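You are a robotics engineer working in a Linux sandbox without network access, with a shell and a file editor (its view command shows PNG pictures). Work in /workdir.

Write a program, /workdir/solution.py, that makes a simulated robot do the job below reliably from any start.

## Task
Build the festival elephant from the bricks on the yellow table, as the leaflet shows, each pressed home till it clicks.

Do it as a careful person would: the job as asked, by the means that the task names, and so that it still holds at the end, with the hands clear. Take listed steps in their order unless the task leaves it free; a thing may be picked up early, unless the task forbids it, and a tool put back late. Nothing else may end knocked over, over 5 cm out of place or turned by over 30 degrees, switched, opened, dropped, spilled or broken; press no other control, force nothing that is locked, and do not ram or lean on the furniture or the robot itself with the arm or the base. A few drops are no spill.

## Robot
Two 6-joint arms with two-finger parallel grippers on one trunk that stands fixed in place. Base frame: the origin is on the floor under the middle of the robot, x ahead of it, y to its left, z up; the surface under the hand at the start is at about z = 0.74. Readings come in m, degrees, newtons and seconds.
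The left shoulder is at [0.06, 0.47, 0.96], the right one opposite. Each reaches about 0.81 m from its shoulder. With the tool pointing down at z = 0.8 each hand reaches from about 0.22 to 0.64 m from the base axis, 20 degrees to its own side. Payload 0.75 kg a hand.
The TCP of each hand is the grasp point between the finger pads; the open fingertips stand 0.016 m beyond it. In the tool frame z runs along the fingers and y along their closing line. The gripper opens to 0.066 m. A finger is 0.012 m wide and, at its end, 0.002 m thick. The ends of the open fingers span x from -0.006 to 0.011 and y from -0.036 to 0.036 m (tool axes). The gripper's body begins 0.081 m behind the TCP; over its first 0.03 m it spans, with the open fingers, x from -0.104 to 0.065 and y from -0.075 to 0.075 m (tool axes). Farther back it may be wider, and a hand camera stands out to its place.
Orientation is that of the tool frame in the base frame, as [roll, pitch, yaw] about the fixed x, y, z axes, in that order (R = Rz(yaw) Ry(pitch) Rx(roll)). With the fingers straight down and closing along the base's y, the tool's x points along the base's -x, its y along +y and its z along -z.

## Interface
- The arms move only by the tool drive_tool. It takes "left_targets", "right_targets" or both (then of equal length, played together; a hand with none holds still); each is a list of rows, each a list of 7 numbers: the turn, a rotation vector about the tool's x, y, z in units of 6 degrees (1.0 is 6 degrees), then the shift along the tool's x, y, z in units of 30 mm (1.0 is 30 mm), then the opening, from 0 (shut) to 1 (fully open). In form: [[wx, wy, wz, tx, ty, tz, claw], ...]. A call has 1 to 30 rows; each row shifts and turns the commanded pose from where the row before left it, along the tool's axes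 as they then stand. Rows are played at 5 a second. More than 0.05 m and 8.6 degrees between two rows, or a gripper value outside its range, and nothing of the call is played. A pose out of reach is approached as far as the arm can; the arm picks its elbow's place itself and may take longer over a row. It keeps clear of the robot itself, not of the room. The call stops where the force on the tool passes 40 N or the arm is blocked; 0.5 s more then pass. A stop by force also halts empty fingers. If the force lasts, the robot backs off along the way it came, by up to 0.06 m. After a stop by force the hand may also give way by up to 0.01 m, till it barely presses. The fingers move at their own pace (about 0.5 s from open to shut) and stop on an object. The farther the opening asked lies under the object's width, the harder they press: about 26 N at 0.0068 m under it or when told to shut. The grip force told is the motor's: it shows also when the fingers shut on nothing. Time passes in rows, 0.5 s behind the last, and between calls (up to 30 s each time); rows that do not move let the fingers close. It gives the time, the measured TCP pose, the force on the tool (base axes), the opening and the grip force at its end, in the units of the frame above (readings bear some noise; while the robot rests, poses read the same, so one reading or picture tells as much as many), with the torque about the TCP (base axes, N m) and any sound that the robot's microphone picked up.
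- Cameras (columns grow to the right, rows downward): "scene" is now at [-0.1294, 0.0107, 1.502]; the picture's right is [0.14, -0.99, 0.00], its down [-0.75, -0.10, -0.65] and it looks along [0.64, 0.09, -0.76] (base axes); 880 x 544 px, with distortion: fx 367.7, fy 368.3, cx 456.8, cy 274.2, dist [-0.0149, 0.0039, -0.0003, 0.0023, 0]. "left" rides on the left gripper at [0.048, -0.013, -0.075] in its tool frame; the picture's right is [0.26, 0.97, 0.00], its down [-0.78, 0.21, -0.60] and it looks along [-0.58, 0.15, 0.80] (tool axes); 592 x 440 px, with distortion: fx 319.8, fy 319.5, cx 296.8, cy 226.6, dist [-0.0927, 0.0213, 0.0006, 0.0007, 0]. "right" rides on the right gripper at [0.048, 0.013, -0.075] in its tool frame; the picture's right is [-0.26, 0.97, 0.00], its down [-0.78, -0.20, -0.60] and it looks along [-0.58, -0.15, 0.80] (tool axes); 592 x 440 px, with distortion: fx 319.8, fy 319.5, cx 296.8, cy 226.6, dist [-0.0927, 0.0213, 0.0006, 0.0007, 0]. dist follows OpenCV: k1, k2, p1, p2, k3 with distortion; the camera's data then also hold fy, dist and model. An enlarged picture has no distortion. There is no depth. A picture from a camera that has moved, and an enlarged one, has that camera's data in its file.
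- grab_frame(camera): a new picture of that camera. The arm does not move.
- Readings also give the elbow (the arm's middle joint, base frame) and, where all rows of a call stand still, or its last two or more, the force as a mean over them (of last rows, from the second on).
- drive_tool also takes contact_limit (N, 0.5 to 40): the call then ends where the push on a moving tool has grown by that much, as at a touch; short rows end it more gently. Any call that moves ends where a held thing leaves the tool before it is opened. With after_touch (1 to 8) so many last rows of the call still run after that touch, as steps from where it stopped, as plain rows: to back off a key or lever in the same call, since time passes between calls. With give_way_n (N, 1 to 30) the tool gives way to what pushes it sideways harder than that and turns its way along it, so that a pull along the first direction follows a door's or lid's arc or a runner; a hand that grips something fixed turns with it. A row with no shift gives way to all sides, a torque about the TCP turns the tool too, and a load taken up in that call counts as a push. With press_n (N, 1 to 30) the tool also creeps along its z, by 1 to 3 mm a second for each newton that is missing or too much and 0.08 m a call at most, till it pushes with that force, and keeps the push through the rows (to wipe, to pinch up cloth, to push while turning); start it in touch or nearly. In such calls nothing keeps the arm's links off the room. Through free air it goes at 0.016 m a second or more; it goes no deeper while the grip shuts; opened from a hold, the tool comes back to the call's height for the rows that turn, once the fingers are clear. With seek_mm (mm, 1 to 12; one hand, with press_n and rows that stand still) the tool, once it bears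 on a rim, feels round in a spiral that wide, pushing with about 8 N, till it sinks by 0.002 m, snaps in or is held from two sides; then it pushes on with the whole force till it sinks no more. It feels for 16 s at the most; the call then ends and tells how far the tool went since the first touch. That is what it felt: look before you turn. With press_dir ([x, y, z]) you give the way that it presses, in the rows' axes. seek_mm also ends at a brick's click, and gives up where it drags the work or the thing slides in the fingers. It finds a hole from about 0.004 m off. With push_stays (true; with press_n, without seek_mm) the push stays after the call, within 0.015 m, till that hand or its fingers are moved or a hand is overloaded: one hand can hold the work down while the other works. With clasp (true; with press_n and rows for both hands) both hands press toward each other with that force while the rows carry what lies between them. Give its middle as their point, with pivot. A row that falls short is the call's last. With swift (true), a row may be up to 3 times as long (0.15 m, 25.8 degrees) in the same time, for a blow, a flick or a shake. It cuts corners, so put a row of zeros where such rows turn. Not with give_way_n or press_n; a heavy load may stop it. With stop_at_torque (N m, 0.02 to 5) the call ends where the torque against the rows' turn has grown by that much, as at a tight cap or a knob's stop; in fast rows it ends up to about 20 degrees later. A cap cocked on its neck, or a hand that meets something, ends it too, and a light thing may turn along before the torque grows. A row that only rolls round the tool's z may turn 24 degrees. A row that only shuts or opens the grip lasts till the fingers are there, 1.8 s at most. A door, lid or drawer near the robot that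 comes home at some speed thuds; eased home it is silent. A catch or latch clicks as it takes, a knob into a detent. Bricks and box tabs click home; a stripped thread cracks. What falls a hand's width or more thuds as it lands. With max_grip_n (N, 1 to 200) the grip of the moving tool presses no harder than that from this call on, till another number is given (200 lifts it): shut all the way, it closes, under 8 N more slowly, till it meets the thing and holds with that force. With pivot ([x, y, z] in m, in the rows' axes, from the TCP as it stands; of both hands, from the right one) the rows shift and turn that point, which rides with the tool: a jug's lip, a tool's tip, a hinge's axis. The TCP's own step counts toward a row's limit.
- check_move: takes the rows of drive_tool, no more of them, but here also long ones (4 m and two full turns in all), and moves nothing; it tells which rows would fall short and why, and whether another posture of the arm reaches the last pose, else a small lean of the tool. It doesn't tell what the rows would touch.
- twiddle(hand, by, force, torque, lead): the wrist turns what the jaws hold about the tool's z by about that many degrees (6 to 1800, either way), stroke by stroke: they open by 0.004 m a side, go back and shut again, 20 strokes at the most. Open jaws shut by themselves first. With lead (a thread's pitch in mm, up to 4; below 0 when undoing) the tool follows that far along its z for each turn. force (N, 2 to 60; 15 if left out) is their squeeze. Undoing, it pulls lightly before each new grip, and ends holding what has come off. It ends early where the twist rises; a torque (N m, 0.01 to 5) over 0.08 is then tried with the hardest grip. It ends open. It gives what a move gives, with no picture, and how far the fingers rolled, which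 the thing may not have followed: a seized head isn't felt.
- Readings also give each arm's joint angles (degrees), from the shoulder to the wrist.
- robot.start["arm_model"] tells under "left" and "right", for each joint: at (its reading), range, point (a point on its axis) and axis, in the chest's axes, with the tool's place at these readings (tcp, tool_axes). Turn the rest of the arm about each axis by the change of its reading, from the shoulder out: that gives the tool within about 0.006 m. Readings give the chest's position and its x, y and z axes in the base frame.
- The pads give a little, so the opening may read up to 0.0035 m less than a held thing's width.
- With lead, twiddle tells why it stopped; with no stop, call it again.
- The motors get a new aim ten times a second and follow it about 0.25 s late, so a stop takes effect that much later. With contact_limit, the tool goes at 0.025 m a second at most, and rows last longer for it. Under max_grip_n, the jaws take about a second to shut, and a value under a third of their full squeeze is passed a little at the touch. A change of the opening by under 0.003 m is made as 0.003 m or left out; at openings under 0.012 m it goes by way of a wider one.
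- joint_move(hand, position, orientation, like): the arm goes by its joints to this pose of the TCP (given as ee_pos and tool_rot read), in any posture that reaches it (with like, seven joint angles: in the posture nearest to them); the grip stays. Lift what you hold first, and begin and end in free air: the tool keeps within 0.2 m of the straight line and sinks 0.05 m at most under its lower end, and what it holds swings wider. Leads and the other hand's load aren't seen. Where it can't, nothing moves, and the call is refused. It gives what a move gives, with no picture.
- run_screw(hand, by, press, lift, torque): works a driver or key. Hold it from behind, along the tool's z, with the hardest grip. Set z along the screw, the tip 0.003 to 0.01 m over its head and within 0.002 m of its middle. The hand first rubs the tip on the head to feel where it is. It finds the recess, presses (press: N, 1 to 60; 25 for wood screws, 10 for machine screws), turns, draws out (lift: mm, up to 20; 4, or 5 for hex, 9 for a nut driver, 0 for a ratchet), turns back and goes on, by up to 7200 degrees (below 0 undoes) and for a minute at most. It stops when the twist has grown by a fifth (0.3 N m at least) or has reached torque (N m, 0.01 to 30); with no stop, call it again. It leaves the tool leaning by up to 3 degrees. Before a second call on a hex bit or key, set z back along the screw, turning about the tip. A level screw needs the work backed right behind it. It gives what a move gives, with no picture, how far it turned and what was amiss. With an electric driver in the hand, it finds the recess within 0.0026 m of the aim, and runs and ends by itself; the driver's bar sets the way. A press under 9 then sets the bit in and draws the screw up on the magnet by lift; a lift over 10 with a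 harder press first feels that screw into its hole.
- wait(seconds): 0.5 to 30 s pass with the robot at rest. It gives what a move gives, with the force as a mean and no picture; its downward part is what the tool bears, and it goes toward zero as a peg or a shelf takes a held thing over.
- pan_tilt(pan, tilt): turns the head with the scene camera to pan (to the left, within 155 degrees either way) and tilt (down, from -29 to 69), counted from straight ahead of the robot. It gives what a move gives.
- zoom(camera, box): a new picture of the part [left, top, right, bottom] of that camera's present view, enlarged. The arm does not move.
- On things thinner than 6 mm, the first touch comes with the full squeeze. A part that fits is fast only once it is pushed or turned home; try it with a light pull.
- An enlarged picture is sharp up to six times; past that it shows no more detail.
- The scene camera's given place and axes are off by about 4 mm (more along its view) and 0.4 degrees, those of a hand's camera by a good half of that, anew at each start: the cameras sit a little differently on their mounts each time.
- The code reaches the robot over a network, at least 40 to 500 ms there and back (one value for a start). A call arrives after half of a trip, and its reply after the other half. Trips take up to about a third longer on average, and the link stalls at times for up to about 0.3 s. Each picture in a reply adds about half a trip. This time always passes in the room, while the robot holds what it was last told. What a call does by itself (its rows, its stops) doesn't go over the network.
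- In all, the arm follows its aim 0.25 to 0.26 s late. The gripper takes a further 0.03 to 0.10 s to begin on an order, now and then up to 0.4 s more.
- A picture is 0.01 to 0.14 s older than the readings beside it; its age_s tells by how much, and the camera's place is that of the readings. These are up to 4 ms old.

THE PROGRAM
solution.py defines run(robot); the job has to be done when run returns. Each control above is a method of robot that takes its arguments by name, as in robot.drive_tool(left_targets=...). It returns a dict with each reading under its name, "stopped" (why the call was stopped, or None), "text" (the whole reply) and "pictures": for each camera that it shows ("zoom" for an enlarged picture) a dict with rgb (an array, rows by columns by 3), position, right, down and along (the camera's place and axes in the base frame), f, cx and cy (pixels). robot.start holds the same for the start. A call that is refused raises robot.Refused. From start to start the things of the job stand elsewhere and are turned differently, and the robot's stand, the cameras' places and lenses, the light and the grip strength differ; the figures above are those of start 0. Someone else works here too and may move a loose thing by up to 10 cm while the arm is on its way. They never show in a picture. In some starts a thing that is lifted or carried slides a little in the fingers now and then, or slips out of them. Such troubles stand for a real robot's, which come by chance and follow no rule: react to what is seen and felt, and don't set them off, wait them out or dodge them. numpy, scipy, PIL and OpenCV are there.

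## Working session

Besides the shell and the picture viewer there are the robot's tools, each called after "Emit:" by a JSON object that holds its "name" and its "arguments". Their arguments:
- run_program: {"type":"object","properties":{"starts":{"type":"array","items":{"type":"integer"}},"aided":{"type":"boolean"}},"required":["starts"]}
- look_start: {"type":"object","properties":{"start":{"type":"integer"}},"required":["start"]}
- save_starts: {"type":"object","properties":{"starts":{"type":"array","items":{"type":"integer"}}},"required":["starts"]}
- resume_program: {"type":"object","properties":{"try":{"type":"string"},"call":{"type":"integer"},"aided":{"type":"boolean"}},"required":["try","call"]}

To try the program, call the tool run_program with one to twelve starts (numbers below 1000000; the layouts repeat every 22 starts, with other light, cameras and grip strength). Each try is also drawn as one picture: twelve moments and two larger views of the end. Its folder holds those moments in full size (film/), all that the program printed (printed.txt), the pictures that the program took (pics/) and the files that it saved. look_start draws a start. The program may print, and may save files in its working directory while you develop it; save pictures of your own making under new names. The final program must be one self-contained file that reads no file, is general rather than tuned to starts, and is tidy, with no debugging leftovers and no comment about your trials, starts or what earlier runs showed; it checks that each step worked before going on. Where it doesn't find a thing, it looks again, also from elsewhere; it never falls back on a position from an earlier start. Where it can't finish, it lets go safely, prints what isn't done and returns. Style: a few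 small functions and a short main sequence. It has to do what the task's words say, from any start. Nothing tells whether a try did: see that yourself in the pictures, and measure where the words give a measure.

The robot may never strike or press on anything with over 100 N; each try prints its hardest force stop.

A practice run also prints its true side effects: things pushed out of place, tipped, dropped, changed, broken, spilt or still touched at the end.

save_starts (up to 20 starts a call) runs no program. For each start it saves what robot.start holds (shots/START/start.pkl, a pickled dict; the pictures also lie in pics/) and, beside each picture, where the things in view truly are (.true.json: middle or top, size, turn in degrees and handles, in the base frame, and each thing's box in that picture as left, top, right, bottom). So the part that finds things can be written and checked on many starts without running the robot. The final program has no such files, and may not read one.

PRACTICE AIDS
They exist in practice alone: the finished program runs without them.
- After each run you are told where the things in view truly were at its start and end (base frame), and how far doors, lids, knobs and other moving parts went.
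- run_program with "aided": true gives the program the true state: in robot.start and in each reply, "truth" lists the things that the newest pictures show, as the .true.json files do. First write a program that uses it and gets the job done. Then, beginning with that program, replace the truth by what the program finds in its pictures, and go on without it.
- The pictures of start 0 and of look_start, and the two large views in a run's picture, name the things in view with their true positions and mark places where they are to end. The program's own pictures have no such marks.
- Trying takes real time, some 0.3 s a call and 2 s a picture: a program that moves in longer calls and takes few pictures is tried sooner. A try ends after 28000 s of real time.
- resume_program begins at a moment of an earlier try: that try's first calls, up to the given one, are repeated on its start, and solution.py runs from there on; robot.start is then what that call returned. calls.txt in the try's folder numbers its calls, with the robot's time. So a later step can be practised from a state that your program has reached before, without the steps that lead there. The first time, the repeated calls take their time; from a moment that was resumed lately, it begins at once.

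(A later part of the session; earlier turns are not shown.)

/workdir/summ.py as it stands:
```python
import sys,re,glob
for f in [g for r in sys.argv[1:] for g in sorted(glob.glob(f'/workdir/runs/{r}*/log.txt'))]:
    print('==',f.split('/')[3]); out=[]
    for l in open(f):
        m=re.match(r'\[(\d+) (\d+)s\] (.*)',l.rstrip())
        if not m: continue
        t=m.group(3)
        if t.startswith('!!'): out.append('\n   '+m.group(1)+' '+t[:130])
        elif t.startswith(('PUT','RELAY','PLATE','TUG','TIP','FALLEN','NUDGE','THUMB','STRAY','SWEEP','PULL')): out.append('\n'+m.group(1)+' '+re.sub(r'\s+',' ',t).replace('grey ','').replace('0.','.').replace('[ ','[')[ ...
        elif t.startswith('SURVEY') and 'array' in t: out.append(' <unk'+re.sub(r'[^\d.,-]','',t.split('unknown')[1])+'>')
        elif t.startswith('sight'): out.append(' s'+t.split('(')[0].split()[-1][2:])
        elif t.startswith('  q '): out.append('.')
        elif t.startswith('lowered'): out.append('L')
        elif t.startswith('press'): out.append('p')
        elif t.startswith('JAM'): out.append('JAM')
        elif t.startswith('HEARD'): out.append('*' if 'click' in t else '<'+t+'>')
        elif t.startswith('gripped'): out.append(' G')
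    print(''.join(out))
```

```bash
cd /workdir && awk -F'[][ ]' '$2>=517 && $2<=546' runs/067_start21/log.txt | cut -c1-140; echo; awk -F'[][ ]' '$2>=712 && $2<=815' runs/067_start46/log.txt | cut -c1-130 | sed 's/ [0-9]*s\]/]/'
```

```text
[518 563s] sight grey 2x4 0.81 (-0.6 0.1 -0.2 | -0.0 0.0 0.0)
[518 563s] off (-0.3 -0.5 -1.6 | -0.2 -0.1 -0.2)
[519 564s] gripped 0.0303 (0.3 -0.1 -0.3 | 0.3 0.0 0.2)
[521 570s] first (1.2 1.2 0.1 | -0.2 -0.3 -0.2)
[521 570s]   q 0.82 0.83 (-0.9 -1.2 51.7 | 0.1 0.5 -0.0) H (0.0 1.3 -1.3 | 0.1 0.0 -0.2) F [-0.8 -1.6  0.6]
[523 572s]   q 0.84 0.83 (-6.4 -0.2 17.3 | -0.3 -0.2 0.3) H (0.0 1.3 -1.3 | 0.1 0.0 -0.2) F [ 0.3 -0.2  0.2]
[526 574s]   q 0.80 0.83 (-0.5 0.8 7.1 | -0.1 -0.2 0.0) H (0.1 1.2 -1.3 | -0.0 -0.2 -0.2) F [-2.1 -1.1  0.8]
[529 577s]   q 0.83 0.84 (0.4 1.0 6.6 | 0.3 0.1 -0.2) H (0.1 1.2 -1.3 | -0.0 -0.2 -0.2) F [-1.8 -0.7  0.5]
[532 579s]   q 0.82 0.83 (0.4 0.3 6.9 | -0.0 0.0 -0.1) H (0.1 1.2 -1.3 | -0.0 -0.2 -0.2) F [-2.2 -0.3 -0.1]
[533 580s] lowered
[534 581s] press 7 [-0.5  0.3 12. ] 5.7
[536 583s]   q 0.82 0.83 (0.3 1.4 4.4 | -0.0 -0.1 -0.1) H (-0.0 1.1 -1.2 | -0.4 0.1 -0.2) F [ 0.7  1.  11.7]
[540 586s]   q 0.81 0.83 (-0.5 0.4 6.8 | 0.2 -0.0 0.0) H (0.1 1.1 -1.2 | -0.4 0.0 -0.2) F [-1.8  0.5  0.9]
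[543 588s]   q 0.83 0.83 (0.3 -0.3 6.3 | 0.0 -0.1 -0.4) H (0.1 1.1 -1.2 | -0.4 0.0 -0.2) F [-2.2 -1.2  0.4]
[545 589s] !! the right hand was stopped: stopped (right hand): the held thing left the tool; the commanded pose is now the measured one 

[712] sight grey slope 0.71 (0.0 -0.2 0.2 | -0.2 -0.2 -0.1)
[712] off (0.9 -0.5 -0.2 | 0.2 0.2 0.1)
[713] gripped 0.0308 (0.4 -2.8 0.7 | -0.3 -0.3 -0.2)
[716] first (0.3 0.3 0.8 | -0.5 -0.1 0.0)
[716]   q 0.73 0.80 (-1.9 0.4 47.3 | 0.5 0.3 -0.1) H (1.2 -0.2 -0.2 | -0.1 0.5 -0.0) F [3.1 2.1 0.3]
[718]   q 0.73 0.82 (6.0 0.4 16.2 | -0.3 -0.1 0.1) H (1.2 -0.2 -0.2 | -0.1 0.5 -0.0) F [ 0.5 -0.3  1.4]
[721]   q 0.63 0.85 (0.3 1.4 6.5 | 0.2 -0.1 0.1) H (0.8 -0.1 0.4 | 0.0 0.3 0.3) F [ 2.7  2.  -2.4]
[724]   q 0.64 0.87 (0.1 -0.2 7.1 | 0.2 -0.2 0.1) H (0.8 -0.1 0.4 | 0.0 0.3 0.3) F [ 2.3  1.1 -0.7]
[725] lowered
[726] press 7 [-0.9  0.2 15.6] 5.8
[728]   q 0.63 0.87 (0.5 -0.2 4.7 | 0.0 -0.3 0.1) H (0.9 -0.1 0.3 | 0.2 0.4 0.2) F [-0.4  0.2 14.7]
[729] press 13 [ 1.1 -0.3 18.7] 5.7
[731]   q 0.65 0.87 (0.5 -0.3 4.6 | 0.0 -0.2 0.1) H (0.9 -0.1 0.2 | 0.2 0.5 0.2) F [ 1.1  1.3 18.3]
[735]   q 0.65 0.86 (0.8 -0.3 6.2 | -0.3 -0.3 -0.1) H (0.9 -0.2 0.2 | -0.0 0.5 0.0) F [ 3.2  2.3 -1.7]
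[738]   q 0.60 0.88 (-0.5 -0.3 6.7 | 0.8 0.3 -0.4) H (0.9 -0.1 0.2 | 0.4 0.7 -0.0) F [ 3.4  2.1 -1.9]
[741]   q 0.62 0.87 (0.1 0.3 7.4 | 0.2 -0.3 -0.0) H (0.8 -0.1 0.3 | 0.5 0.6 0.1) F [ 2.7  1.8 -0.4]
[742] lowered
[743] press 7 [-0.8  0.6 13.5] 6.4
[745]   q 0.63 0.87 (0.5 0.7 4.6 | 1.2 -0.5 1.0) H (1.0 0.5 0.1 | 1.8 0.7 1.0) F [ 0.   1.7 13.3]
[749]   q 0.61 0.87 (0.0 -1.3 6.8 | -0.6 0.0 -0.6) H (0.6 0.3 0.5 | 1.2 0.8 0.7) F [ 2.5  2.3 -1.6]
[752]   q 0.63 0.87 (-0.2 0.2 6.2 | 0.3 -0.4 0.4) H (0.8 0.5 0.3 | 1.5 0.7 0.9) F [ 2.7  1.9 -1.2]
[755]   q 0.61 0.88 (-0.5 -0.8 7.2 | -1.4 0.2 -1.0) H (0.4 0.0 0.9 | 0.2 0.9 0.1) F [ 2.8  3.  -1.3]
[758]   q 0.62 0.86 (0.4 -1.1 6.0 | -0.2 -0.4 0.2) H (0.8 -0.2 0.3 | 0.1 0.7 0.1) F [ 3.1  2.4 -1.1]
[759] lowered
[760] press 7 [-0.5  0.3 12.7] 6.1
[762]   q 0.62 0.87 (0.7 -1.1 4.5 | -0.2 -0.6 0.1) H (1.0 -0.2 0.0 | 0.2 0.7 0.1) F [-0.4  1.2 12.1]
[766]   q 0.62 0.85 (0.4 0.5 7.1 | -0.1 -0.3 -0.2) H (1.0 -0.2 0.0 | 0.2 0.7 0.1) F [ 1.7  2.6 -2.4]
[767] lowered
[768] press 7 [ 1.2  0.8 15.7] 5.4
[770]   q 0.63 0.88 (0.4 1.5 4.8 | 2.0 -0.3 1.0) H (0.8 0.8 0.3 | 2.3 0.9 1.1) F [ 0.5  1.4 16. ]
[774]   q 0.64 0.85 (0.4 -2.4 5.2 | -2.2 -0.3 -1.3) H (1.5 -0.4 -0.7 | 0.2 0.7 0.0) F [ 2.9  1.6 -0.8]
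[777]   q 0.63 0.87 (-0.3 1.4 7.7 | 0.9 0.5 0.7) H (0.6 0.4 0.6 | 1.4 1.0 0.6) F [ 3.   2.2 -1.8]
[780]   q 0.61 0.88 (-0.6 0.9 7.0 | 0.5 -0.2 0.2) H (0.6 0.5 0.5 | 1.6 1.0 0.9) F [ 2.7  1.6 -1.3]
[783]   q 0.61 0.88 (-0.5 -0.0 7.4 | 0.5 -0.1 0.4) H (0.7 0.7 0.5 | 2.1 1.1 1.3) F [ 1.9  2.  -0.4]
[784] lowered
[785] press 7 [-1.9 -1.8 17.5] 6.1
[787]   q 0.62 0.87 (-0.1 -0.9 5.0 | -1.6 -0.5 -1.0) H (0.7 -0.1 0.4 | 0.1 1.0 0.1) F [-1.5  0.3 16.4]
[791]   q 0.63 0.86 (1.3 -1.3 6.2 | 0.1 -0.1 -0.3) H (0.7 -0.1 0.4 | 0.1 1.0 0.1) F [ 2.4  0.9 -0.6]
[794]   q 0.62 0.86 (0.1 -0.6 7.0 | 0.2 0.2 -0.0) H (1.0 -0.2 -0.0 | 0.4 1.1 -0.2) F [ 2.7  1.9 -0.3]
[795] lowered
[796] press 7 [ 0.5  1.1 16. ] 5.5
[798]   q 0.59 0.86 (0.7 -1.2 4.5 | -0.2 -0.2 -0.2) H (0.9 -0.2 0.2 | 0.4 1.1 0.1) F [ 1.   1.2 15.4]
[802]   q 0.64 0.86 (1.0 0.1 6.3 | 0.1 -0.1 -0.1) H (0.9 -0.2 0.2 | 0.4 1.1 0.1) F [ 2.   2.6 -0.9]
[805]   q 0.61 0.87 (0.1 0.3 6.2 | 0.1 -0.1 -0.3) H (1.3 -0.4 -0.4 | 0.2 0.9 -0.1) F [ 3.5  2.  -0.2]
[806] lowered
[807] press 7 [2.  1.7 9.7] 3.1
[808] HEARD click
[808] press 13 [ 3.2  2.7 13.7] 1.0
```

Emit:
{"name": "run_program", "arguments": {"starts": [20,2220,2200,2201,2203,2204,2205,2206,2207,2208,2209,2210]}}

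```text
start 20: the program ran to its end; ended at 800 s after 857 calls; force stops 0; side effects: none; picture: runs/068_start20/film.png
truly, at the start (base frame, m): green base plate middle [0.473, 0.049, 0.745], turned -176.0 degrees; grey two-by-two brick middle [0.541, 0.295, 0.752], turned 50.0 degrees; grey two-by-two brick middle [0.467, -0.061, 0.752], turned 8.0 degrees; grey two-by-six brick middle [0.606, -0.092, 0.752], turned -160.0 degrees; grey two-by-two sloped brick middle [0.242, 0.166, 0.752], turned 18.0 degrees; grey one-by-two brick middle [0.62, 0.034, 0.752], turned -110.0 degrees; red two-by-four brick middle [0.587, -0.242, 0.752], turned -46.0 degrees; grey two-by-four brick middle [0.451, -0.372, 0.752], turned -104.0 degrees; pink two-by-four brick middle [0.342, -0.004, 0.752], turned 92.0 degrees; grey two-by-two sloped brick middle [0.508, 0.191, 0.752], turned -45.0 degrees; blue two-by-two brick middle [0.439, 0.273, 0.752], turned -158.0 degrees; orange round brick middle [0.268, -0.092, 0.752], turned 52.0 degrees
truly, at the end (base frame, m): green base plate middle [0.4, 0.197, 0.745], turned -173.0 degrees; grey two-by-two brick middle [0.352, 0.191, 0.758], turned 97.0 degrees; grey two-by-two brick middle [0.416, 0.199, 0.758], turned 97.0 degrees; grey two-by-six brick middle [0.384, 0.195, 0.777], turned 7.0 degrees; grey two-by-two sloped brick middle [0.448, 0.203, 0.816], turned 7.0 degrees; red two-by-four brick middle [0.368, 0.193, 0.797], turned -173.0 degrees; pink two-by-four brick middle [0.416, 0.199, 0.816], turned 97.0 degrees; blue two-by-two brick middle [0.368, 0.193, 0.816], turned -83.0 degrees; orange round brick middle [0.368, 0.193, 0.835], turned 97.0 degrees
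Looking again: the left hand was stopped: stopped in row 4 (left hand): the held thing left the tool; the commanded pose is now the measured one
The elephant is built.

start 2220: the program ran to its end; ended at 977 s after 756 calls; force stops 0; side effects: none; picture: runs/068_start2220/film.png
truly, at the start (base frame, m): green base plate middle [0.473, 0.049, 0.745], turned -176.0 degrees; grey two-by-two brick middle [0.541, 0.295, 0.752], turned 50.0 degrees; grey two-by-two brick middle [0.467, -0.061, 0.752], turned 8.0 degrees; grey two-by-six brick middle [0.606, -0.092, 0.752], turned -160.0 degrees; grey two-by-two sloped brick middle [0.242, 0.166, 0.752], turned 18.0 degrees; grey one-by-two brick middle [0.62, 0.034, 0.752], turned -110.0 degrees; red two-by-four brick middle [0.587, -0.242, 0.752], turned -46.0 degrees; grey two-by-four brick middle [0.451, -0.372, 0.752], turned -104.0 degrees; pink two-by-four brick middle [0.342, -0.004, 0.752], turned 92.0 degrees; grey two-by-two sloped brick middle [0.508, 0.191, 0.752], turned -45.0 degrees; blue two-by-two brick middle [0.439, 0.273, 0.752], turned -158.0 degrees; orange round brick middle [0.268, -0.092, 0.752], turned 52.0 degrees
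truly, at the end (base frame, m): green base plate middle [0.425, 0.199, 0.745], turned -175.0 degrees; grey two-by-two brick middle [0.377, 0.195, 0.758], turned 95.0 degrees; grey two-by-six brick middle [0.409, 0.197, 0.777], turned 5.0 degrees; grey two-by-two sloped brick middle [0.472, 0.203, 0.816], turned 5.0 degrees; red two-by-four brick middle [0.393, 0.196, 0.797], turned -175.0 degrees; pink two-by-four brick middle [0.44, 0.2, 0.816], turned 95.0 degrees; blue two-by-two brick middle [0.393, 0.196, 0.816], turned -175.0 degrees; orange round brick middle [0.393, 0.196, 0.835], turned 5.0 degrees
Looking again: a thing seems to have moved
Looking again: the blue 2x2 is not where it was seen
The elephant is built.

start 2200: the program ran to its end; ended at 872 s after 816 calls; force stops 0; side effects: none; picture: runs/068_start2200/film.png
truly, at the start (base frame, m): green base plate middle [0.514, 0.045, 0.745], turned -89.0 degrees; grey two-by-two brick middle [0.622, 0.08, 0.752], turned -113.0 degrees; grey two-by-two brick middle [0.586, -0.113, 0.752], turned -100.0 degrees; grey two-by-six brick middle [0.628, 0.362, 0.752], turned 173.0 degrees; grey two-by-two sloped brick middle [0.605, 0.148, 0.752], turned -82.0 degrees; grey one-by-two brick middle [0.292, 0.201, 0.752], turned 121.0 degrees; red two-by-four brick middle [0.478, -0.149, 0.752], turned 122.0 degrees; grey two-by-four brick middle [0.468, -0.078, 0.752], turned -179.0 degrees; pink two-by-four brick middle [0.371, -0.058, 0.752], turned 122.0 degrees; grey two-by-two sloped brick middle [0.424, 0.414, 0.752], turned -21.0 degrees; blue two-by-two brick middle [0.394, 0.14, 0.752], turned 96.0 degrees; orange round brick middle [0.534, 0.211, 0.752], turned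 -37.0 degrees
truly, at the end (base frame, m): green base plate middle [0.397, 0.183, 0.745], turned -88.0 degrees; grey two-by-two brick middle [0.398, 0.135, 0.758], turned -178.0 degrees; grey two-by-two brick middle [0.396, 0.199, 0.758], turned -88.0 degrees; grey two-by-six brick middle [0.397, 0.167, 0.777], turned 92.0 degrees; grey two-by-two sloped brick middle [0.395, 0.231, 0.816], turned 92.0 degrees; grey one-by-two brick middle [0.395, 0.239, 0.777], turned 1.0 degrees; red two-by-four brick middle [0.398, 0.151, 0.796], turned -88.0 degrees; grey two-by-four brick middle [0.396, 0.215, 0.797], turned -89.0 degrees; pink two-by-four brick middle [0.396, 0.199, 0.816], turned -178.0 degrees; grey two-by-two sloped brick middle [0.395, 0.247, 0.758], turned 92.0 degrees; blue two-by-two brick middle [0.397, 0.151, 0.816], turned 2.0 degrees; orange round brick middle [0.397, 0.151, 0.835], turned -88.0 degrees
Looking again: a thing seems to have moved
The elephant is built.

start 2201: the program ran to its end; ended at 696 s after 797 calls; force stops 0; side effects: none; picture: runs/068_start2201/film.png
truly, at the start (base frame, m): green base plate middle [0.501, -0.263, 0.745], turned -92.0 degrees; grey two-by-two brick middle [0.385, -0.093, 0.752], turned -126.0 degrees; grey two-by-two brick middle [0.394, -0.174, 0.752], turned -75.0 degrees; grey two-by-six brick middle [0.405, 0.195, 0.752], turned -104.0 degrees; grey two-by-two sloped brick middle [0.553, -0.109, 0.752], turned -134.0 degrees; grey one-by-two brick middle [0.475, -0.098, 0.752], turned -79.0 degrees; red two-by-four brick middle [0.638, -0.217, 0.752], turned -23.0 degrees; grey two-by-four brick middle [0.329, -0.171, 0.752], turned 98.0 degrees; pink two-by-four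 brick middle [0.627, -0.545, 0.752], turned -51.0 degrees; grey two-by-two sloped brick middle [0.419, 0.009, 0.752], turned -98.0 degrees; blue two-by-two brick middle [0.476, 0.056, 0.752], turned 91.0 degrees; orange round brick middle [0.563, -0.408, 0.752], turned 70.0 degrees
truly, at the end (base frame, m): green base plate middle [0.5, -0.263, 0.745], turned -93.0 degrees; grey two-by-two brick middle [0.5, -0.247, 0.758], turned -93.0 degrees; grey two-by-two brick middle [0.497, -0.311, 0.758], turned -3.0 degrees; grey two-by-six brick middle [0.499, -0.279, 0.777], turned -93.0 degrees; grey two-by-two sloped brick middle [0.502, -0.215, 0.816], turned 87.0 degrees; grey one-by-two brick middle [0.502, -0.207, 0.777], turned -3.0 degrees; red two-by-four brick middle [0.498, -0.295, 0.797], turned 87.0 degrees; grey two-by-four brick middle [0.501, -0.231, 0.797], turned 87.0 degrees; pink two-by-four brick middle [0.5, -0.247, 0.816], turned -3.0 degrees; grey two-by-two sloped brick middle [0.503, -0.199, 0.758], turned 87.0 degrees; blue two-by-two brick middle [0.498, -0.295, 0.816], turned -93.0 degrees; orange round brick middle [0.498, -0.295, 0.835], turned 177.0 degrees
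Looking again: a thing seems to have moved
Looking again: the right hand was stopped: stopped in row 4 (right hand): the held thing left the tool; the commanded pose is now the measured one
Looking again: the right hand was stopped: stopped in row 8 (right hand): the held thing left the tool; the commanded pose is now the measured one
Looking again: the right hand was stopped: stopped in row 8 (right hand): the held thing left the tool; the commanded pose is now the measured one
The elephant is built.

start 2203: the program ran to its end; ended at 1058 s after 835 calls; force stops 0; side effects: none; picture: runs/068_start2203/film.png
truly, at the start (base frame, m): green base plate middle [0.302, 0.004, 0.745], turned -70.0 degrees; grey two-by-two brick middle [0.426, -0.138, 0.752], turned 115.0 degrees; grey two-by-two brick middle [0.564, -0.106, 0.752], turned 23.0 degrees; grey two-by-six brick middle [0.582, 0.099, 0.752], turned 60.0 degrees; grey two-by-two sloped brick middle [0.66, 0.1, 0.752], turned -162.0 degrees; grey one-by-two brick middle [0.396, 0.183, 0.752], turned 121.0 degrees; red two-by-four brick middle [0.469, -0.289, 0.752], turned 91.0 degrees; grey two-by-four brick middle [0.482, -0.132, 0.752], turned 82.0 degrees; pink two-by-four brick middle [0.287, -0.3, 0.752], turned -23.0 degrees; grey two-by-two sloped brick middle [0.485, 0.195, 0.752], turned 53.0 degrees; blue two-by-two brick middle [0.59, 0.306, 0.752], turned 21.0 degrees; orange round brick middle [0.547, 0.005, 0.752], turned 77.0 degrees
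truly, at the end (base frame, m): green base plate middle [0.352, 0.215, 0.745], turned -69.0 degrees; grey two-by-two brick middle [0.369, 0.17, 0.758], turned 111.0 degrees; grey two-by-two brick middle [0.346, 0.229, 0.758], turned 21.0 degrees; grey two-by-six brick middle [0.357, 0.2, 0.777], turned 111.0 degrees; grey two-by-two sloped brick middle [0.334, 0.259, 0.816], turned 111.0 degrees; grey one-by-two brick middle [0.331, 0.267, 0.777], turned 21.0 degrees; red two-by-four brick middle [0.363, 0.185, 0.797], turned 111.0 degrees; grey two-by-four brick middle [0.34, 0.244, 0.797], turned 111.0 degrees; pink two-by-four brick middle [0.346, 0.23, 0.816], turned -159.0 degrees; grey two-by-two sloped brick middle [0.328, 0.274, 0.758], turned 111.0 degrees; blue two-by-two brick middle [0.363, 0.185, 0.816], turned -69.0 degrees; orange round brick middle [0.363, 0.185, 0.835], turned -69.0 degrees
The elephant is built.

start 2204: the program ran to its end; ended at 949 s after 799 calls; force stops 2, the hardest at 46 N; side effects: none; picture: runs/068_start2204/film.png
truly, at the start (base frame, m): green base plate middle [0.39, 0.274, 0.745], turned -79.0 degrees; grey two-by-two brick middle [0.592, 0.406, 0.752], turned -24.0 degrees; grey two-by-two brick middle [0.643, -0.058, 0.752], turned -68.0 degrees; grey two-by-six brick middle [0.609, 0.106, 0.752], turned 8.0 degrees; grey two-by-two sloped brick middle [0.513, 0.185, 0.752], turned 12.0 degrees; grey one-by-two brick middle [0.318, 0.417, 0.752], turned 169.0 degrees; red two-by-four brick middle [0.513, -0.079, 0.752], turned -154.0 degrees; grey two-by-four brick middle [0.427, 0.012, 0.752], turned -82.0 degrees; pink two-by-four brick middle [0.487, 0.125, 0.752], turned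 9.0 degrees; grey two-by-two sloped brick middle [0.553, 0.326, 0.752], turned 110.0 degrees; blue two-by-two brick middle [0.542, 0.254, 0.752], turned -47.0 degrees; orange round brick middle [0.212, -0.001, 0.752], turned -170.0 degrees
truly, at the end (base frame, m): green base plate middle [0.392, 0.269, 0.745], turned -80.0 degrees; grey two-by-two brick middle [0.401, 0.222, 0.758], turned -80.0 degrees; grey two-by-two brick middle [0.389, 0.285, 0.758], turned 10.0 degrees; grey two-by-six brick middle [0.395, 0.254, 0.777], turned -80.0 degrees; grey two-by-two sloped brick middle [0.383, 0.317, 0.816], turned 100.0 degrees; grey one-by-two brick middle [0.382, 0.324, 0.777], turned 10.0 degrees; red two-by-four brick middle [0.398, 0.238, 0.797], turned -80.0 degrees; grey two-by-four brick middle [0.386, 0.301, 0.797], turned -80.0 degrees; pink two-by-four brick middle [0.389, 0.285, 0.816], turned 10.0 degrees; grey two-by-two sloped brick middle [0.381, 0.332, 0.758], turned 100.0 degrees; blue two-by-two brick middle [0.398, 0.238, 0.816], turned -79.0 degrees; orange round brick middle [0.398, 0.238, 0.835], turned -79.0 degrees
No click was heard from the grey 2x2, but it is down on its seat and was pressed as hard as is safe.
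Looking again: a thing seems to have moved
The elephant is built.

start 2205: the program ran to its end; ended at 760 s after 833 calls; force stops 0; side effects: none; picture: runs/068_start2205/film.png
truly, at the start (base frame, m): green base plate middle [0.357, 0.001, 0.745], turned -152.0 degrees; grey two-by-two brick middle [0.631, 0.225, 0.752], turned -145.0 degrees; grey two-by-two brick middle [0.493, -0.287, 0.752], turned 146.0 degrees; grey two-by-six brick middle [0.534, -0.077, 0.752], turned -100.0 degrees; grey two-by-two sloped brick middle [0.323, 0.247, 0.752], turned 49.0 degrees; grey one-by-two brick middle [0.514, 0.239, 0.752], turned 69.0 degrees; red two-by-four brick middle [0.438, -0.212, 0.752], turned 92.0 degrees; grey two-by-four brick middle [0.299, -0.182, 0.752], turned 170.0 degrees; pink two-by-four brick middle [0.64, -0.109, 0.752], turned -117.0 degrees; grey two-by-two sloped brick middle [0.563, 0.22, 0.752], turned -108.0 degrees; blue two-by-two brick middle [0.501, 0.085, 0.752], turned -22.0 degrees; orange round brick middle [0.555, -0.242, 0.752], turned -139.0 degrees
truly, at the end (base frame, m): green base plate middle [0.364, 0.198, 0.745], turned -149.0 degrees; grey two-by-two brick middle [0.323, 0.174, 0.758], turned -59.0 degrees; grey two-by-six brick middle [0.35, 0.19, 0.777], turned 31.0 degrees; red two-by-four brick middle [0.336, 0.182, 0.797], turned -149.0 degrees; pink two-by-four brick middle [0.377, 0.207, 0.816], turned -59.0 degrees; grey two-by-two sloped brick middle [0.405, 0.223, 0.816], turned 31.0 degrees; blue two-by-two brick middle [0.336, 0.182, 0.816], turned 31.0 degrees; orange round brick middle [0.336, 0.182, 0.835], turned -59.0 degrees
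Looking again: the grey slope is not where it was seen
The elephant is built.

start 2206: the program ran to its end; ended at 953 s after 790 calls; force stops 0; side effects: none; picture: runs/068_start2206/film.png
truly, at the start (base frame, m): green base plate middle [0.492, 0.07, 0.745], turned -167.0 degrees; grey two-by-two brick middle [0.487, 0.215, 0.752], turned -91.0 degrees; grey two-by-two brick middle [0.502, -0.122, 0.752], turned -159.0 degrees; grey two-by-six brick middle [0.633, 0.286, 0.752], turned -130.0 degrees; grey two-by-two sloped brick middle [0.675, 0.142, 0.752], turned -74.0 degrees; grey one-by-two brick middle [0.256, 0.178, 0.752], turned 8.0 degrees; red two-by-four brick middle [0.51, -0.218, 0.752], turned -109.0 degrees; grey two-by-four brick middle [0.669, -0.242, 0.752], turned 59.0 degrees; pink two-by-four brick middle [0.408, -0.255, 0.752], turned -104.0 degrees; grey two-by-two sloped brick middle [0.511, -0.046, 0.752], turned 163.0 degrees; blue two-by-two brick middle [0.315, -0.007, 0.752], turned 85.0 degrees; orange round brick middle [0.424, -0.117, 0.752], turned -173.0 degrees
truly, at the end (base frame, m): green base plate middle [0.41, 0.195, 0.745], turned -167.0 degrees; grey two-by-two brick middle [0.364, 0.184, 0.758], turned -76.0 degrees; grey two-by-six brick middle [0.395, 0.192, 0.777], turned -167.0 degrees; grey two-by-two sloped brick middle [0.457, 0.207, 0.816], turned 14.0 degrees; red two-by-four brick middle [0.379, 0.188, 0.797], turned 13.0 degrees; pink two-by-four brick middle [0.426, 0.199, 0.816], turned 104.0 degrees; blue two-by-two brick middle [0.379, 0.188, 0.816], turned -167.0 degrees; orange round brick middle [0.379, 0.188, 0.835], turned -77.0 degrees
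Looking again: the grey slope is not where it was seen
The elephant is built.

start 2207: the program ran to its end; ended at 852 s after 829 calls; force stops 2, the hardest at 45 N; side effects: none; picture: runs/068_start2207/film.png
truly, at the start (base frame, m): green base plate middle [0.485, -0.016, 0.745], turned -67.0 degrees; grey two-by-two brick middle [0.485, 0.11, 0.752], turned 175.0 degrees; grey two-by-two brick middle [0.41, -0.226, 0.752], turned -42.0 degrees; grey two-by-six brick middle [0.619, 0.281, 0.752], turned 151.0 degrees; grey two-by-two sloped brick middle [0.462, 0.428, 0.752], turned -180.0 degrees; grey one-by-two brick middle [0.465, 0.324, 0.752], turned -174.0 degrees; red two-by-four brick middle [0.338, 0.034, 0.752], turned -158.0 degrees; grey two-by-four brick middle [0.659, -0.088, 0.752], turned 174.0 degrees; pink two-by-four brick middle [0.353, 0.142, 0.752], turned 70.0 degrees; grey two-by-two sloped brick middle [0.643, 0.126, 0.752], turned 71.0 degrees; blue two-by-two brick middle [0.323, 0.29, 0.752], turned 6.0 degrees; orange round brick middle [0.543, -0.2, 0.752], turned 171.0 degrees
truly, at the end (base frame, m): green base plate middle [0.408, 0.193, 0.745], turned -67.0 degrees; grey two-by-two brick middle [0.427, 0.149, 0.758], turned -157.0 degrees; grey two-by-two brick middle [0.402, 0.208, 0.758], turned 23.0 degrees; grey two-by-six brick middle [0.414, 0.179, 0.777], turned 113.0 degrees; grey two-by-two sloped brick middle [0.383, 0.252, 0.758], turned 113.0 degrees; grey one-by-two brick middle [0.386, 0.245, 0.777], turned -157.0 degrees; red two-by-four brick middle [0.42, 0.164, 0.797], turned 113.0 degrees; grey two-by-four brick middle [0.395, 0.223, 0.797], turned -67.0 degrees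; pink two-by-four brick middle [0.401, 0.208, 0.816], turned -157.0 degrees; grey two-by-two sloped brick middle [0.389, 0.237, 0.816], turned 113.0 degrees; blue two-by-two brick middle [0.42, 0.164, 0.816], turned -67.0 degrees; orange round brick middle [0.42, 0.164, 0.835], turned -157.0 degrees
No click was heard from the grey 2x4, but it is down on its seat and was pressed as hard as is safe.
The elephant is built.

start 2208: the program ran to its end; ended at 750 s after 852 calls; force stops 0; side effects: none; picture: runs/068_start2208/film.png
truly, at the start (base frame, m): green base plate middle [0.481, 0.042, 0.745], turned 0.0 degrees; grey two-by-two brick middle [0.542, 0.472, 0.752], turned -136.0 degrees; grey two-by-two brick middle [0.563, -0.171, 0.752], turned 72.0 degrees; grey two-by-six brick middle [0.415, 0.319, 0.752], turned -123.0 degrees; grey two-by-two sloped brick middle [0.467, 0.172, 0.752], turned 115.0 degrees; grey one-by-two brick middle [0.558, 0.241, 0.752], turned -103.0 degrees; red two-by-four brick middle [0.389, -0.313, 0.752], turned -56.0 degrees; grey two-by-four brick middle [0.321, -0.152, 0.752], turned -19.0 degrees; pink two-by-four brick middle [0.448, -0.149, 0.752], turned -164.0 degrees; grey two-by-two sloped brick middle [0.535, 0.15, 0.752], turned 148.0 degrees; blue two-by-two brick middle [0.288, 0.24, 0.752], turned -34.0 degrees; orange round brick middle [0.622, -0.067, 0.752], turned -10.0 degrees
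truly, at the end (base frame, m): green base plate middle [0.433, 0.22, 0.745], turned 2.0 degrees; grey two-by-two brick middle [0.417, 0.22, 0.758], turned 92.0 degrees; grey two-by-six brick middle [0.449, 0.221, 0.777], turned -178.0 degrees; grey two-by-two sloped brick middle [0.369, 0.219, 0.758], turned -178.0 degrees; grey one-by-two brick middle [0.377, 0.219, 0.777], turned -88.0 degrees; red two-by-four brick middle [0.465, 0.221, 0.797], turned -178.0 degrees; grey two-by-four brick middle [0.401, 0.22, 0.797], turned -178.0 degrees; pink two-by-four brick middle [0.417, 0.22, 0.816], turned -88.0 degrees; grey two-by-two sloped brick middle [0.385, 0.219, 0.816], turned -178.0 degrees; blue two-by-two brick middle [0.465, 0.221, 0.816], turned 2.0 degrees; orange round brick middle [0.465, 0.221, 0.835], turned 2.0 degrees
Looking again: a thing seems to have moved
The elephant is built.

start 2209: the program ran to its end; ended at 699 s after 704 calls; force stops 0; side effects: none; picture: runs/068_start2209/film.png
truly, at the start (base frame, m): green base plate middle [0.647, 0.199, 0.745], turned 84.0 degrees; grey two-by-two brick middle [0.521, 0.191, 0.752], turned 70.0 degrees; grey two-by-two brick middle [0.569, -0.226, 0.752], turned 156.0 degrees; grey two-by-six brick middle [0.305, 0.273, 0.752], turned 20.0 degrees; grey two-by-two sloped brick middle [0.414, 0.318, 0.752], turned 172.0 degrees; grey one-by-two brick middle [0.398, 0.266, 0.752], turned 85.0 degrees; red two-by-four brick middle [0.495, -0.218, 0.752], turned 10.0 degrees; grey two-by-four brick middle [0.426, 0.063, 0.752], turned 65.0 degrees; pink two-by-four brick middle [0.451, 0.189, 0.752], turned -71.0 degrees; grey two-by-two sloped brick middle [0.582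, -0.03, 0.752], turned -159.0 degrees; blue two-by-two brick middle [0.688, 0.44, 0.752], turned -162.0 degrees; orange round brick middle [0.415, -0.054, 0.752], turned -133.0 degrees
truly, at the end (base frame, m): green base plate middle [0.5, 0.35, 0.745], turned 93.0 degrees; grey two-by-two brick middle [0.502, 0.302, 0.758], turned 3.0 degrees; grey two-by-two brick middle [0.499, 0.366, 0.758], turned -177.0 degrees; grey two-by-six brick middle [0.501, 0.334, 0.777], turned -87.0 degrees; grey two-by-two sloped brick middle [0.497, 0.414, 0.758], turned 93.0 degrees; grey one-by-two brick middle [0.497, 0.406, 0.777], turned 3.0 degrees; red two-by-four brick middle [0.501, 0.318, 0.797], turned 93.0 degrees; grey two-by-four brick middle [0.498, 0.382, 0.797], turned 93.0 degrees; pink two-by-four brick middle [0.499, 0.366, 0.816], turned 3.0 degrees; grey two-by-two sloped brick middle [0.497, 0.398, 0.816], turned 93.0 degrees; blue two-by-two brick middle [0.501, 0.318, 0.816], turned 93.0 degrees; orange round brick middle [0.501, 0.318, 0.835], turned -177.0 degrees
The elephant is built.

start 2210: the program ran to its end; ended at 730 s after 810 calls; force stops 0; side effects: none; picture: runs/068_start2210/film.png
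truly, at the start (base frame, m): green base plate middle [0.524, -0.123, 0.745], turned 98.0 degrees; grey two-by-two brick middle [0.633, -0.072, 0.752], turned -4.0 degrees; grey two-by-two brick middle [0.451, -0.341, 0.752], turned -136.0 degrees; grey two-by-six brick middle [0.46, 0.223, 0.752], turned 35.0 degrees; grey two-by-two sloped brick middle [0.522, 0.122, 0.752], turned 116.0 degrees; grey one-by-two brick middle [0.586, 0.321, 0.752], turned -99.0 degrees; red two-by-four brick middle [0.611, -0.288, 0.752], turned 3.0 degrees; grey two-by-four brick middle [0.388, -0.113, 0.752], turned 88.0 degrees; pink two-by-four brick middle [0.341, -0.216, 0.752], turned -28.0 degrees; grey two-by-two sloped brick middle [0.494, 0.301, 0.752], turned 69.0 degrees; blue two-by-two brick middle [0.663, 0.093, 0.752], turned 116.0 degrees; orange round brick middle [0.718, -0.201, 0.752], turned -88.0 degrees
truly, at the end (base frame, m): green base plate middle [0.466, -0.29, 0.745], turned 100.0 degrees; grey two-by-two brick middle [0.463, -0.275, 0.758], turned 100.0 degrees; grey two-by-two brick middle [0.474, -0.338, 0.758], turned -80.0 degrees; grey two-by-six brick middle [0.468, -0.306, 0.777], turned -80.0 degrees; grey two-by-two sloped brick middle [0.454, -0.227, 0.758], turned 100.0 degrees; grey one-by-two brick middle [0.456, -0.235, 0.777], turned -170.0 degrees; red two-by-four brick middle [0.471, -0.322, 0.796], turned 100.0 degrees; grey two-by-four brick middle [0.46, -0.259, 0.797], turned 100.0 degrees; pink two-by-four brick middle [0.463, -0.275, 0.816], turned 10.0 degrees; grey two-by-two sloped brick middle [0.457, -0.243, 0.816], turned 100.0 degrees; blue two-by-two brick middle [0.471, -0.322, 0.816], turned -170.0 degrees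; orange round brick middle [0.471, -0.322, 0.835], turned 10.0 degrees
Looking again: a thing seems to have moved
The elephant is built.
```

```bash
cd /workdir && for r in 059_start20 059_start21; do echo $r; cut -c1-110 runs/$r/printed.txt; done; grep -c "left the tool" runs/0{36,39,53,57,59}*/printed.txt | grep -v ":0"; grep -l "No click" runs/0{36,39,4?,5?,6?}*/printed.txt; python summ.py 068_start2201 | cut -c1-110 | grep -B1 "!!"; python summ.py 068_start20 | cut -c1-110 | grep -B1 "!!"; python summ.py 068 067| grep -B1 -E "THUMB|JAM" | cut -c1-120
```

```text
059_start20
Looking again: the grey 2x2 is not where it was seen
The elephant is built.
059_start21
Looking again: the grey slope is not where it was seen
The elephant is built.
runs/036_start6/printed.txt:1
runs/039_start15/printed.txt:2
runs/053_start451/printed.txt:1
runs/057_start454/printed.txt:1
runs/057_start458/printed.txt:1
runs/057_start462/printed.txt:1
runs/057_start458/printed.txt
runs/068_start2204/printed.txt
runs/068_start2207/printed.txt
 s89
   14 !! a thing seems to have moved s89
--
369 PUT 6 2x4 right [.327 -.171]: s82 s79 s79 G
   378 !! the right hand was stopped: stopped in row 4 (right hand): the held thing left the tool; the command
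--
597 PUT 9 blue 2x2 right [.379 -.027]: s85 s84 s85 G
   606 !! the right hand was stopped: stopped in row 8 (right hand): the held thing left the tool; the command
623 PUT 9 blue 2x2 right [.325 -.021]: s85 s85 s86 G<HEARD thud>
   632 !! the right hand was stopped: stopped in row 8 (right hand): the held thing left the tool; the command
266 PUT 3 slope left [.542 .389]: s79 s76 s71 G
   275 !! the left hand was stopped: stopped in row 4 (left hand): the held thing left the tool; the commanded
14 PUT 0 2x2 left [.601 .411]: s81 s78 s78 G........Lp.p.pppp
60 THUMB 2x2:ppppppppp
--
332 PUT 4 1x2 left [.468 .327]: s77 s75 s74 G....Lp.p...Lp.p.pppp
381 THUMB 1x2:pppp*p s8
--
501 PUT 6 2x4 left [.38 .041]: s84 s83 s79 s8 G....Lp.pppp*p<HEARD pop>*
536 THUMB 2x4:pppppppppppppppp s83
```

```bash
cd /workdir && for r in 2204 2207; do n=$(grep -n THUMB runs/068_start$r/log.txt | head -1 | cut -d: -f1); sed -n "$((n-14)),$((n+16))p" runs/068_start$r/log.txt | cut -c1-130 | sed 's/ [0-9]*s\]/]/'; echo; done
```

```text
[31]   q 0.78 0.88 (-1.7 -0.6 5.6 | 0.2 0.1 0.1) H (0.5 -0.8 1.5 | -0.0 -0.2 0.2) F [-0.7 -0.2  0.9]
[34]   q 0.79 0.87 (-1.0 -0.4 5.6 | 0.1 0.1 0.1) H (0.5 -0.8 1.5 | -0.0 -0.2 0.2) F [0.  0.2 0.3]
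[37]   q 0.80 0.88 (-1.1 -0.4 6.0 | 0.0 0.1 0.0) H (0.5 -0.8 1.5 | -0.0 -0.2 0.2) F [0.1 0.4 0.7]
[40]   q 0.78 0.88 (-0.8 -0.2 6.3 | -0.2 -0.0 -0.1) H (0.5 -0.8 1.5 | -0.0 -0.2 0.2) F [0.4 0.  1.2]
[43]   q 0.80 0.88 (-0.2 0.4 7.3 | 0.3 -0.0 -0.1) H (0.5 -0.8 1.5 | -0.0 -0.2 0.2) F [-0.4  0.5  0.7]
[44] lowered
[45] press 7 [-2.   3.3 12.1] 5.4
[47]   q 0.79 0.89 (-0.5 0.6 3.9 | 0.0 -0.1 -0.2) H (0.5 -0.8 1.5 | -0.0 -0.2 0.2) F [-0.8  2.1 12.2]
[48] press 13 [-0.4  0.9 19.1] 5.3
[50]   q 0.78 0.87 (-0.1 -0.1 0.5 | -0.7 0.5 -0.1) H (0.3 -0.8 2.0 | -0.8 0.3 -0.0) F [-0.7  1.  19.2]
[51] press 19 [ 2.4 -0.3 17.5] 1.2
[52] press 25 [ 1.8 -1.5 19.5] 1.2
[53] press 31 [ 4.1 -3.9 24.4] 1.0
[54] press 37 [ 4.6 -3.3 31. ] 0.8
[60] THUMB grey 2x2
[61] seat 0.87 (-0.2 0.0 0.6 | -0.5 0.2 -0.1)
[65] press 7 [ 0.4  1.1 11.5] 48.6
[66] press 13 [-0.2  0.6 21.2] 48.3
[67] press 19 [-0.5  1.  24.7] 48.3
[68] press 25 [ 0.8 -0.1 31.3] 48.2
[72] seat 0.86 (-0.2 0.1 0.7 | -0.4 0.1 -0.1)
[76] press 7 [ 0.2  0.3 13.7] 48.8
[77] press 13 [ 0.5 -0.4 16.8] 48.8
[78] press 19 [ 1.4 -0.7 26.9] 48.7
[79] press 25 [ 2.2 -1.3 29.9] 48.6
[80] press 31 [ 1.2 -1.6 29. ] 48.6
[84] seat 0.86 (-0.3 0.1 0.7 | -0.2 0.4 -0.1)
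[95] SURVEY 1 plate q 0.91 [0.391 0.274] 9 [] unknown []
[95] TUG grey 2x2 [ 0.654 -0.059] right t-50 yaw -150 True [-0.004 -0.07 ]
[98] sight grey 2x2 0.7 (-11.3 6.3 -7.3 | -0.4 -0.5 3.5)
[98] !! a thing seems to have moved 

[354]   q 0.75 0.82 (-0.1 0.7 3.4 | -0.1 0.5 0.3) H (-0.7 -2.1 -0.7 | -1.1 -0.0 0.1) F [-2.7  0.8 15. ]
[355] press 13 [ 0.7  0.6 19.2] 4.5
[357]   q 0.76 0.83 (0.0 0.6 3.7 | -1.0 0.6 0.1) H (-0.6 -2.3 -0.1 | -1.8 0.3 0.2) F [-1.   0.6 17.4]
[361]   q 0.77 0.82 (-0.6 -0.5 5.6 | -0.1 0.2 -0.1) H (-0.5 -2.2 0.1 | -1.8 0.2 0.2) F [-0.1 -0.1  0.5]
[364]   q 0.76 0.81 (0.2 0.2 6.7 | 0.1 -0.4 -0.1) H (-0.5 -2.2 0.1 | -1.8 0.2 0.2) F [0.4 0.  1.3]
[365] lowered
[366] press 7 [-1.8  1.1 14.7] 5.2
[368]   q 0.74 0.82 (0.2 0.4 4.0 | 0.0 -0.3 0.1) H (-0.5 -2.2 0.1 | -1.8 0.2 0.2) F [-0.4  1.7 15.4]
[369] press 13 [-0.5  0.5 17.5] 4.8
[371]   q 0.76 0.82 (0.1 0.5 3.6 | 0.0 -0.2 0.1) H (-0.5 -2.2 0.1 | -1.8 0.2 0.2) F [ 0.4 -0.7 16.4]
[372] press 19 [-0.4  0.9 20.2] 3.0
[373] press 25 [ 2.9 -1.1 18.3] -0.9
[374] press 31 [ 3.9 -3.  17.8] -3.8
[375] press 37 [ 6.  -3.5 23.5] -4.1
[381] THUMB grey 1x2
[382] seat 0.79 (0.0 -0.2 2.4 | 0.3 8.2 -0.0)
[386] press 7 [ 1.5 -0.4  8.4] 65.6
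[387] press 13 [ 1.8 -2.3 15.2] 65.1
[388] press 19 [ 3.3 -1.4 19.1] 65.1
[389] press 25 [ 4.  -2.3 23.2] 65.1
[390] HEARD click
[390] press 31 [ 5.  -5.  26.5] 64.5
[404] SURVEY 5 plate q 0.86 [0.408 0.197] 6 [] unknown []
[406] sight green plate 0.8 (2.3 1.7 0.5 | 0.1 -0.2 -0.1)
[406]   bias [ 0.8  0.   0.2 -1.9 -2.1 -2.1] [-1.7  0.9  0.2]
[406] PUT 5 red 2x4 left [0.342 0.034]
[409] sight red 2x4 0.87 (-6.8 -2.4 0.9 | -0.8 -0.2 0.1)
[411] sight red 2x4 0.89 (-0.3 -0.3 0.5 | 0.1 0.1 -0.2)
[411] off (-0.7 1.5 -31.5 | -0.1 0.0 -0.4)
[413] sight red 2x4 0.88 (-0.1 0.0 0.1 | 0.0 -0.1 0.0)
[413] off (0.6 2.3 1.3 | -0.4 0.3 0.1)
```

```bash
cd /workdir && awk -F'[][ ]' '$2>=516 && $2<=580' runs/068_start2207/log.txt | cut -c1-130 | sed 's/ [0-9]*s\]/]/'; grep -E "^5(2[5-9]|3[0-7]) " runs/068_start2207/calls.txt; for p in 053 057 067 068; do echo $p pops $(cat runs/$p*/log.txt | grep -c "HEARD.*pop") thumbs $(cat runs/$p*/log.txt | grep -c THUMB) lowered $(cat runs/$p*/log.txt | grep -c lowered) puts $(cat runs/$p*/log.txt | grep -c PUT); done
```

```text
[518]   q 0.84 0.79 (0.1 -0.9 7.3 | -0.2 0.2 0.1) H (0.2 -1.3 -0.9 | 0.3 0.1 -0.6) F [-1.7  1.1  0. ]
[521]   q 0.85 0.81 (-0.1 0.1 6.8 | -0.1 0.1 -0.5) H (0.2 -1.3 -0.9 | 0.3 0.1 -0.6) F [-1.4  1.6  1.5]
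[522] lowered
[523] press 7 [ 0.3  0.7 10.4] 4.5
[525]   q 0.85 0.81 (-0.1 0.1 3.2 | -0.2 0.3 -0.1) H (0.0 -1.5 -1.0 | 0.1 0.3 -0.4) F [ 1.4 -0.3  9. ]
[526] press 13 [ 2.6 -0.1 13.6] 2.8
[527] press 19 [ 3.  -2.1 18.3] 2.5
[528] press 25 [ 3.4 -2.5 24.3] 2.1
[529] press 31 [ 5.9 -3.  25.8] 0.5
[530] HEARD click
[530] press 37 [ 6.9 -4.8 29.4] -0.2
[532] HEARD pop
[533] HEARD click
[536] THUMB grey 2x4
[537] seat 0.88 (0.4 0.1 0.9 | 0.2 0.5 -0.3)
[541] press 7 [-0.5 -0.3  9.3] 83.9
[542] press 13 [ 0.6  0.2 16.9] 83.9
[543] press 19 [ 0.   0.  25.6] 83.9
[544] press 25 [ 0.9 -0.5 28.2] 83.9
[545] press 31 [ 1.6 -0.7 33.9] 83.9
[546] press 37 [ 1.2 -1.2 37.8] 83.9
[550] seat 0.88 (0.3 0.0 0.8 | 0.2 0.2 -0.2)
[554] press 7 [-2.2  1.2 15.9] 83.8
[555] press 13 [-1.1  2.3 17.1] 83.8
[556] press 19 [ 0.2  0.2 22. ] 83.8
[557] press 25 [ 1.5  0.1 29.3] 83.8
[558] press 31 [ 2.4 -0.7 35. ] 83.8
[562] seat 0.88 (0.5 -0.0 1.0 | -0.0 0.2 -0.2)
[566] press 7 [ 1.3 -1.9  9. ] 84.1
[567] press 13 [ 1.1 -0.8 18.3] 83.9
[568] press 19 [ 1.9 -2.  19.9] 84.0
[569] press 25 [ 1.7 -2.2 27.5] 83.9
[570] press 31 [ 2.6 -1.2 29. ] 84.0
[574] seat 0.93 (0.5 -0.0 1.0 | 0.1 -0.4 -0.1)
525 555.0 s grab_frame
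526 556.2 s joint_move
527 557.1 s joint_move
528 558.0 s joint_move
529 558.9 s joint_move
530 559.8 s joint_move
531 560.8 s joint_move
532 562.4 s drive_tool
533 563.3 s joint_move
534 564.6 s drive_tool
535 565.7 s drive_tool
536 567.0 s drive_tool
537 567.2 s grab_frame
053 pops 2 thumbs 8 lowered 160 puts 142
057 pops 2 thumbs 3 lowered 163 puts 138
067 pops 0 thumbs 0 lowered 105 puts 82
068 pops 2 thumbs 3 lowered 153 puts 137
```

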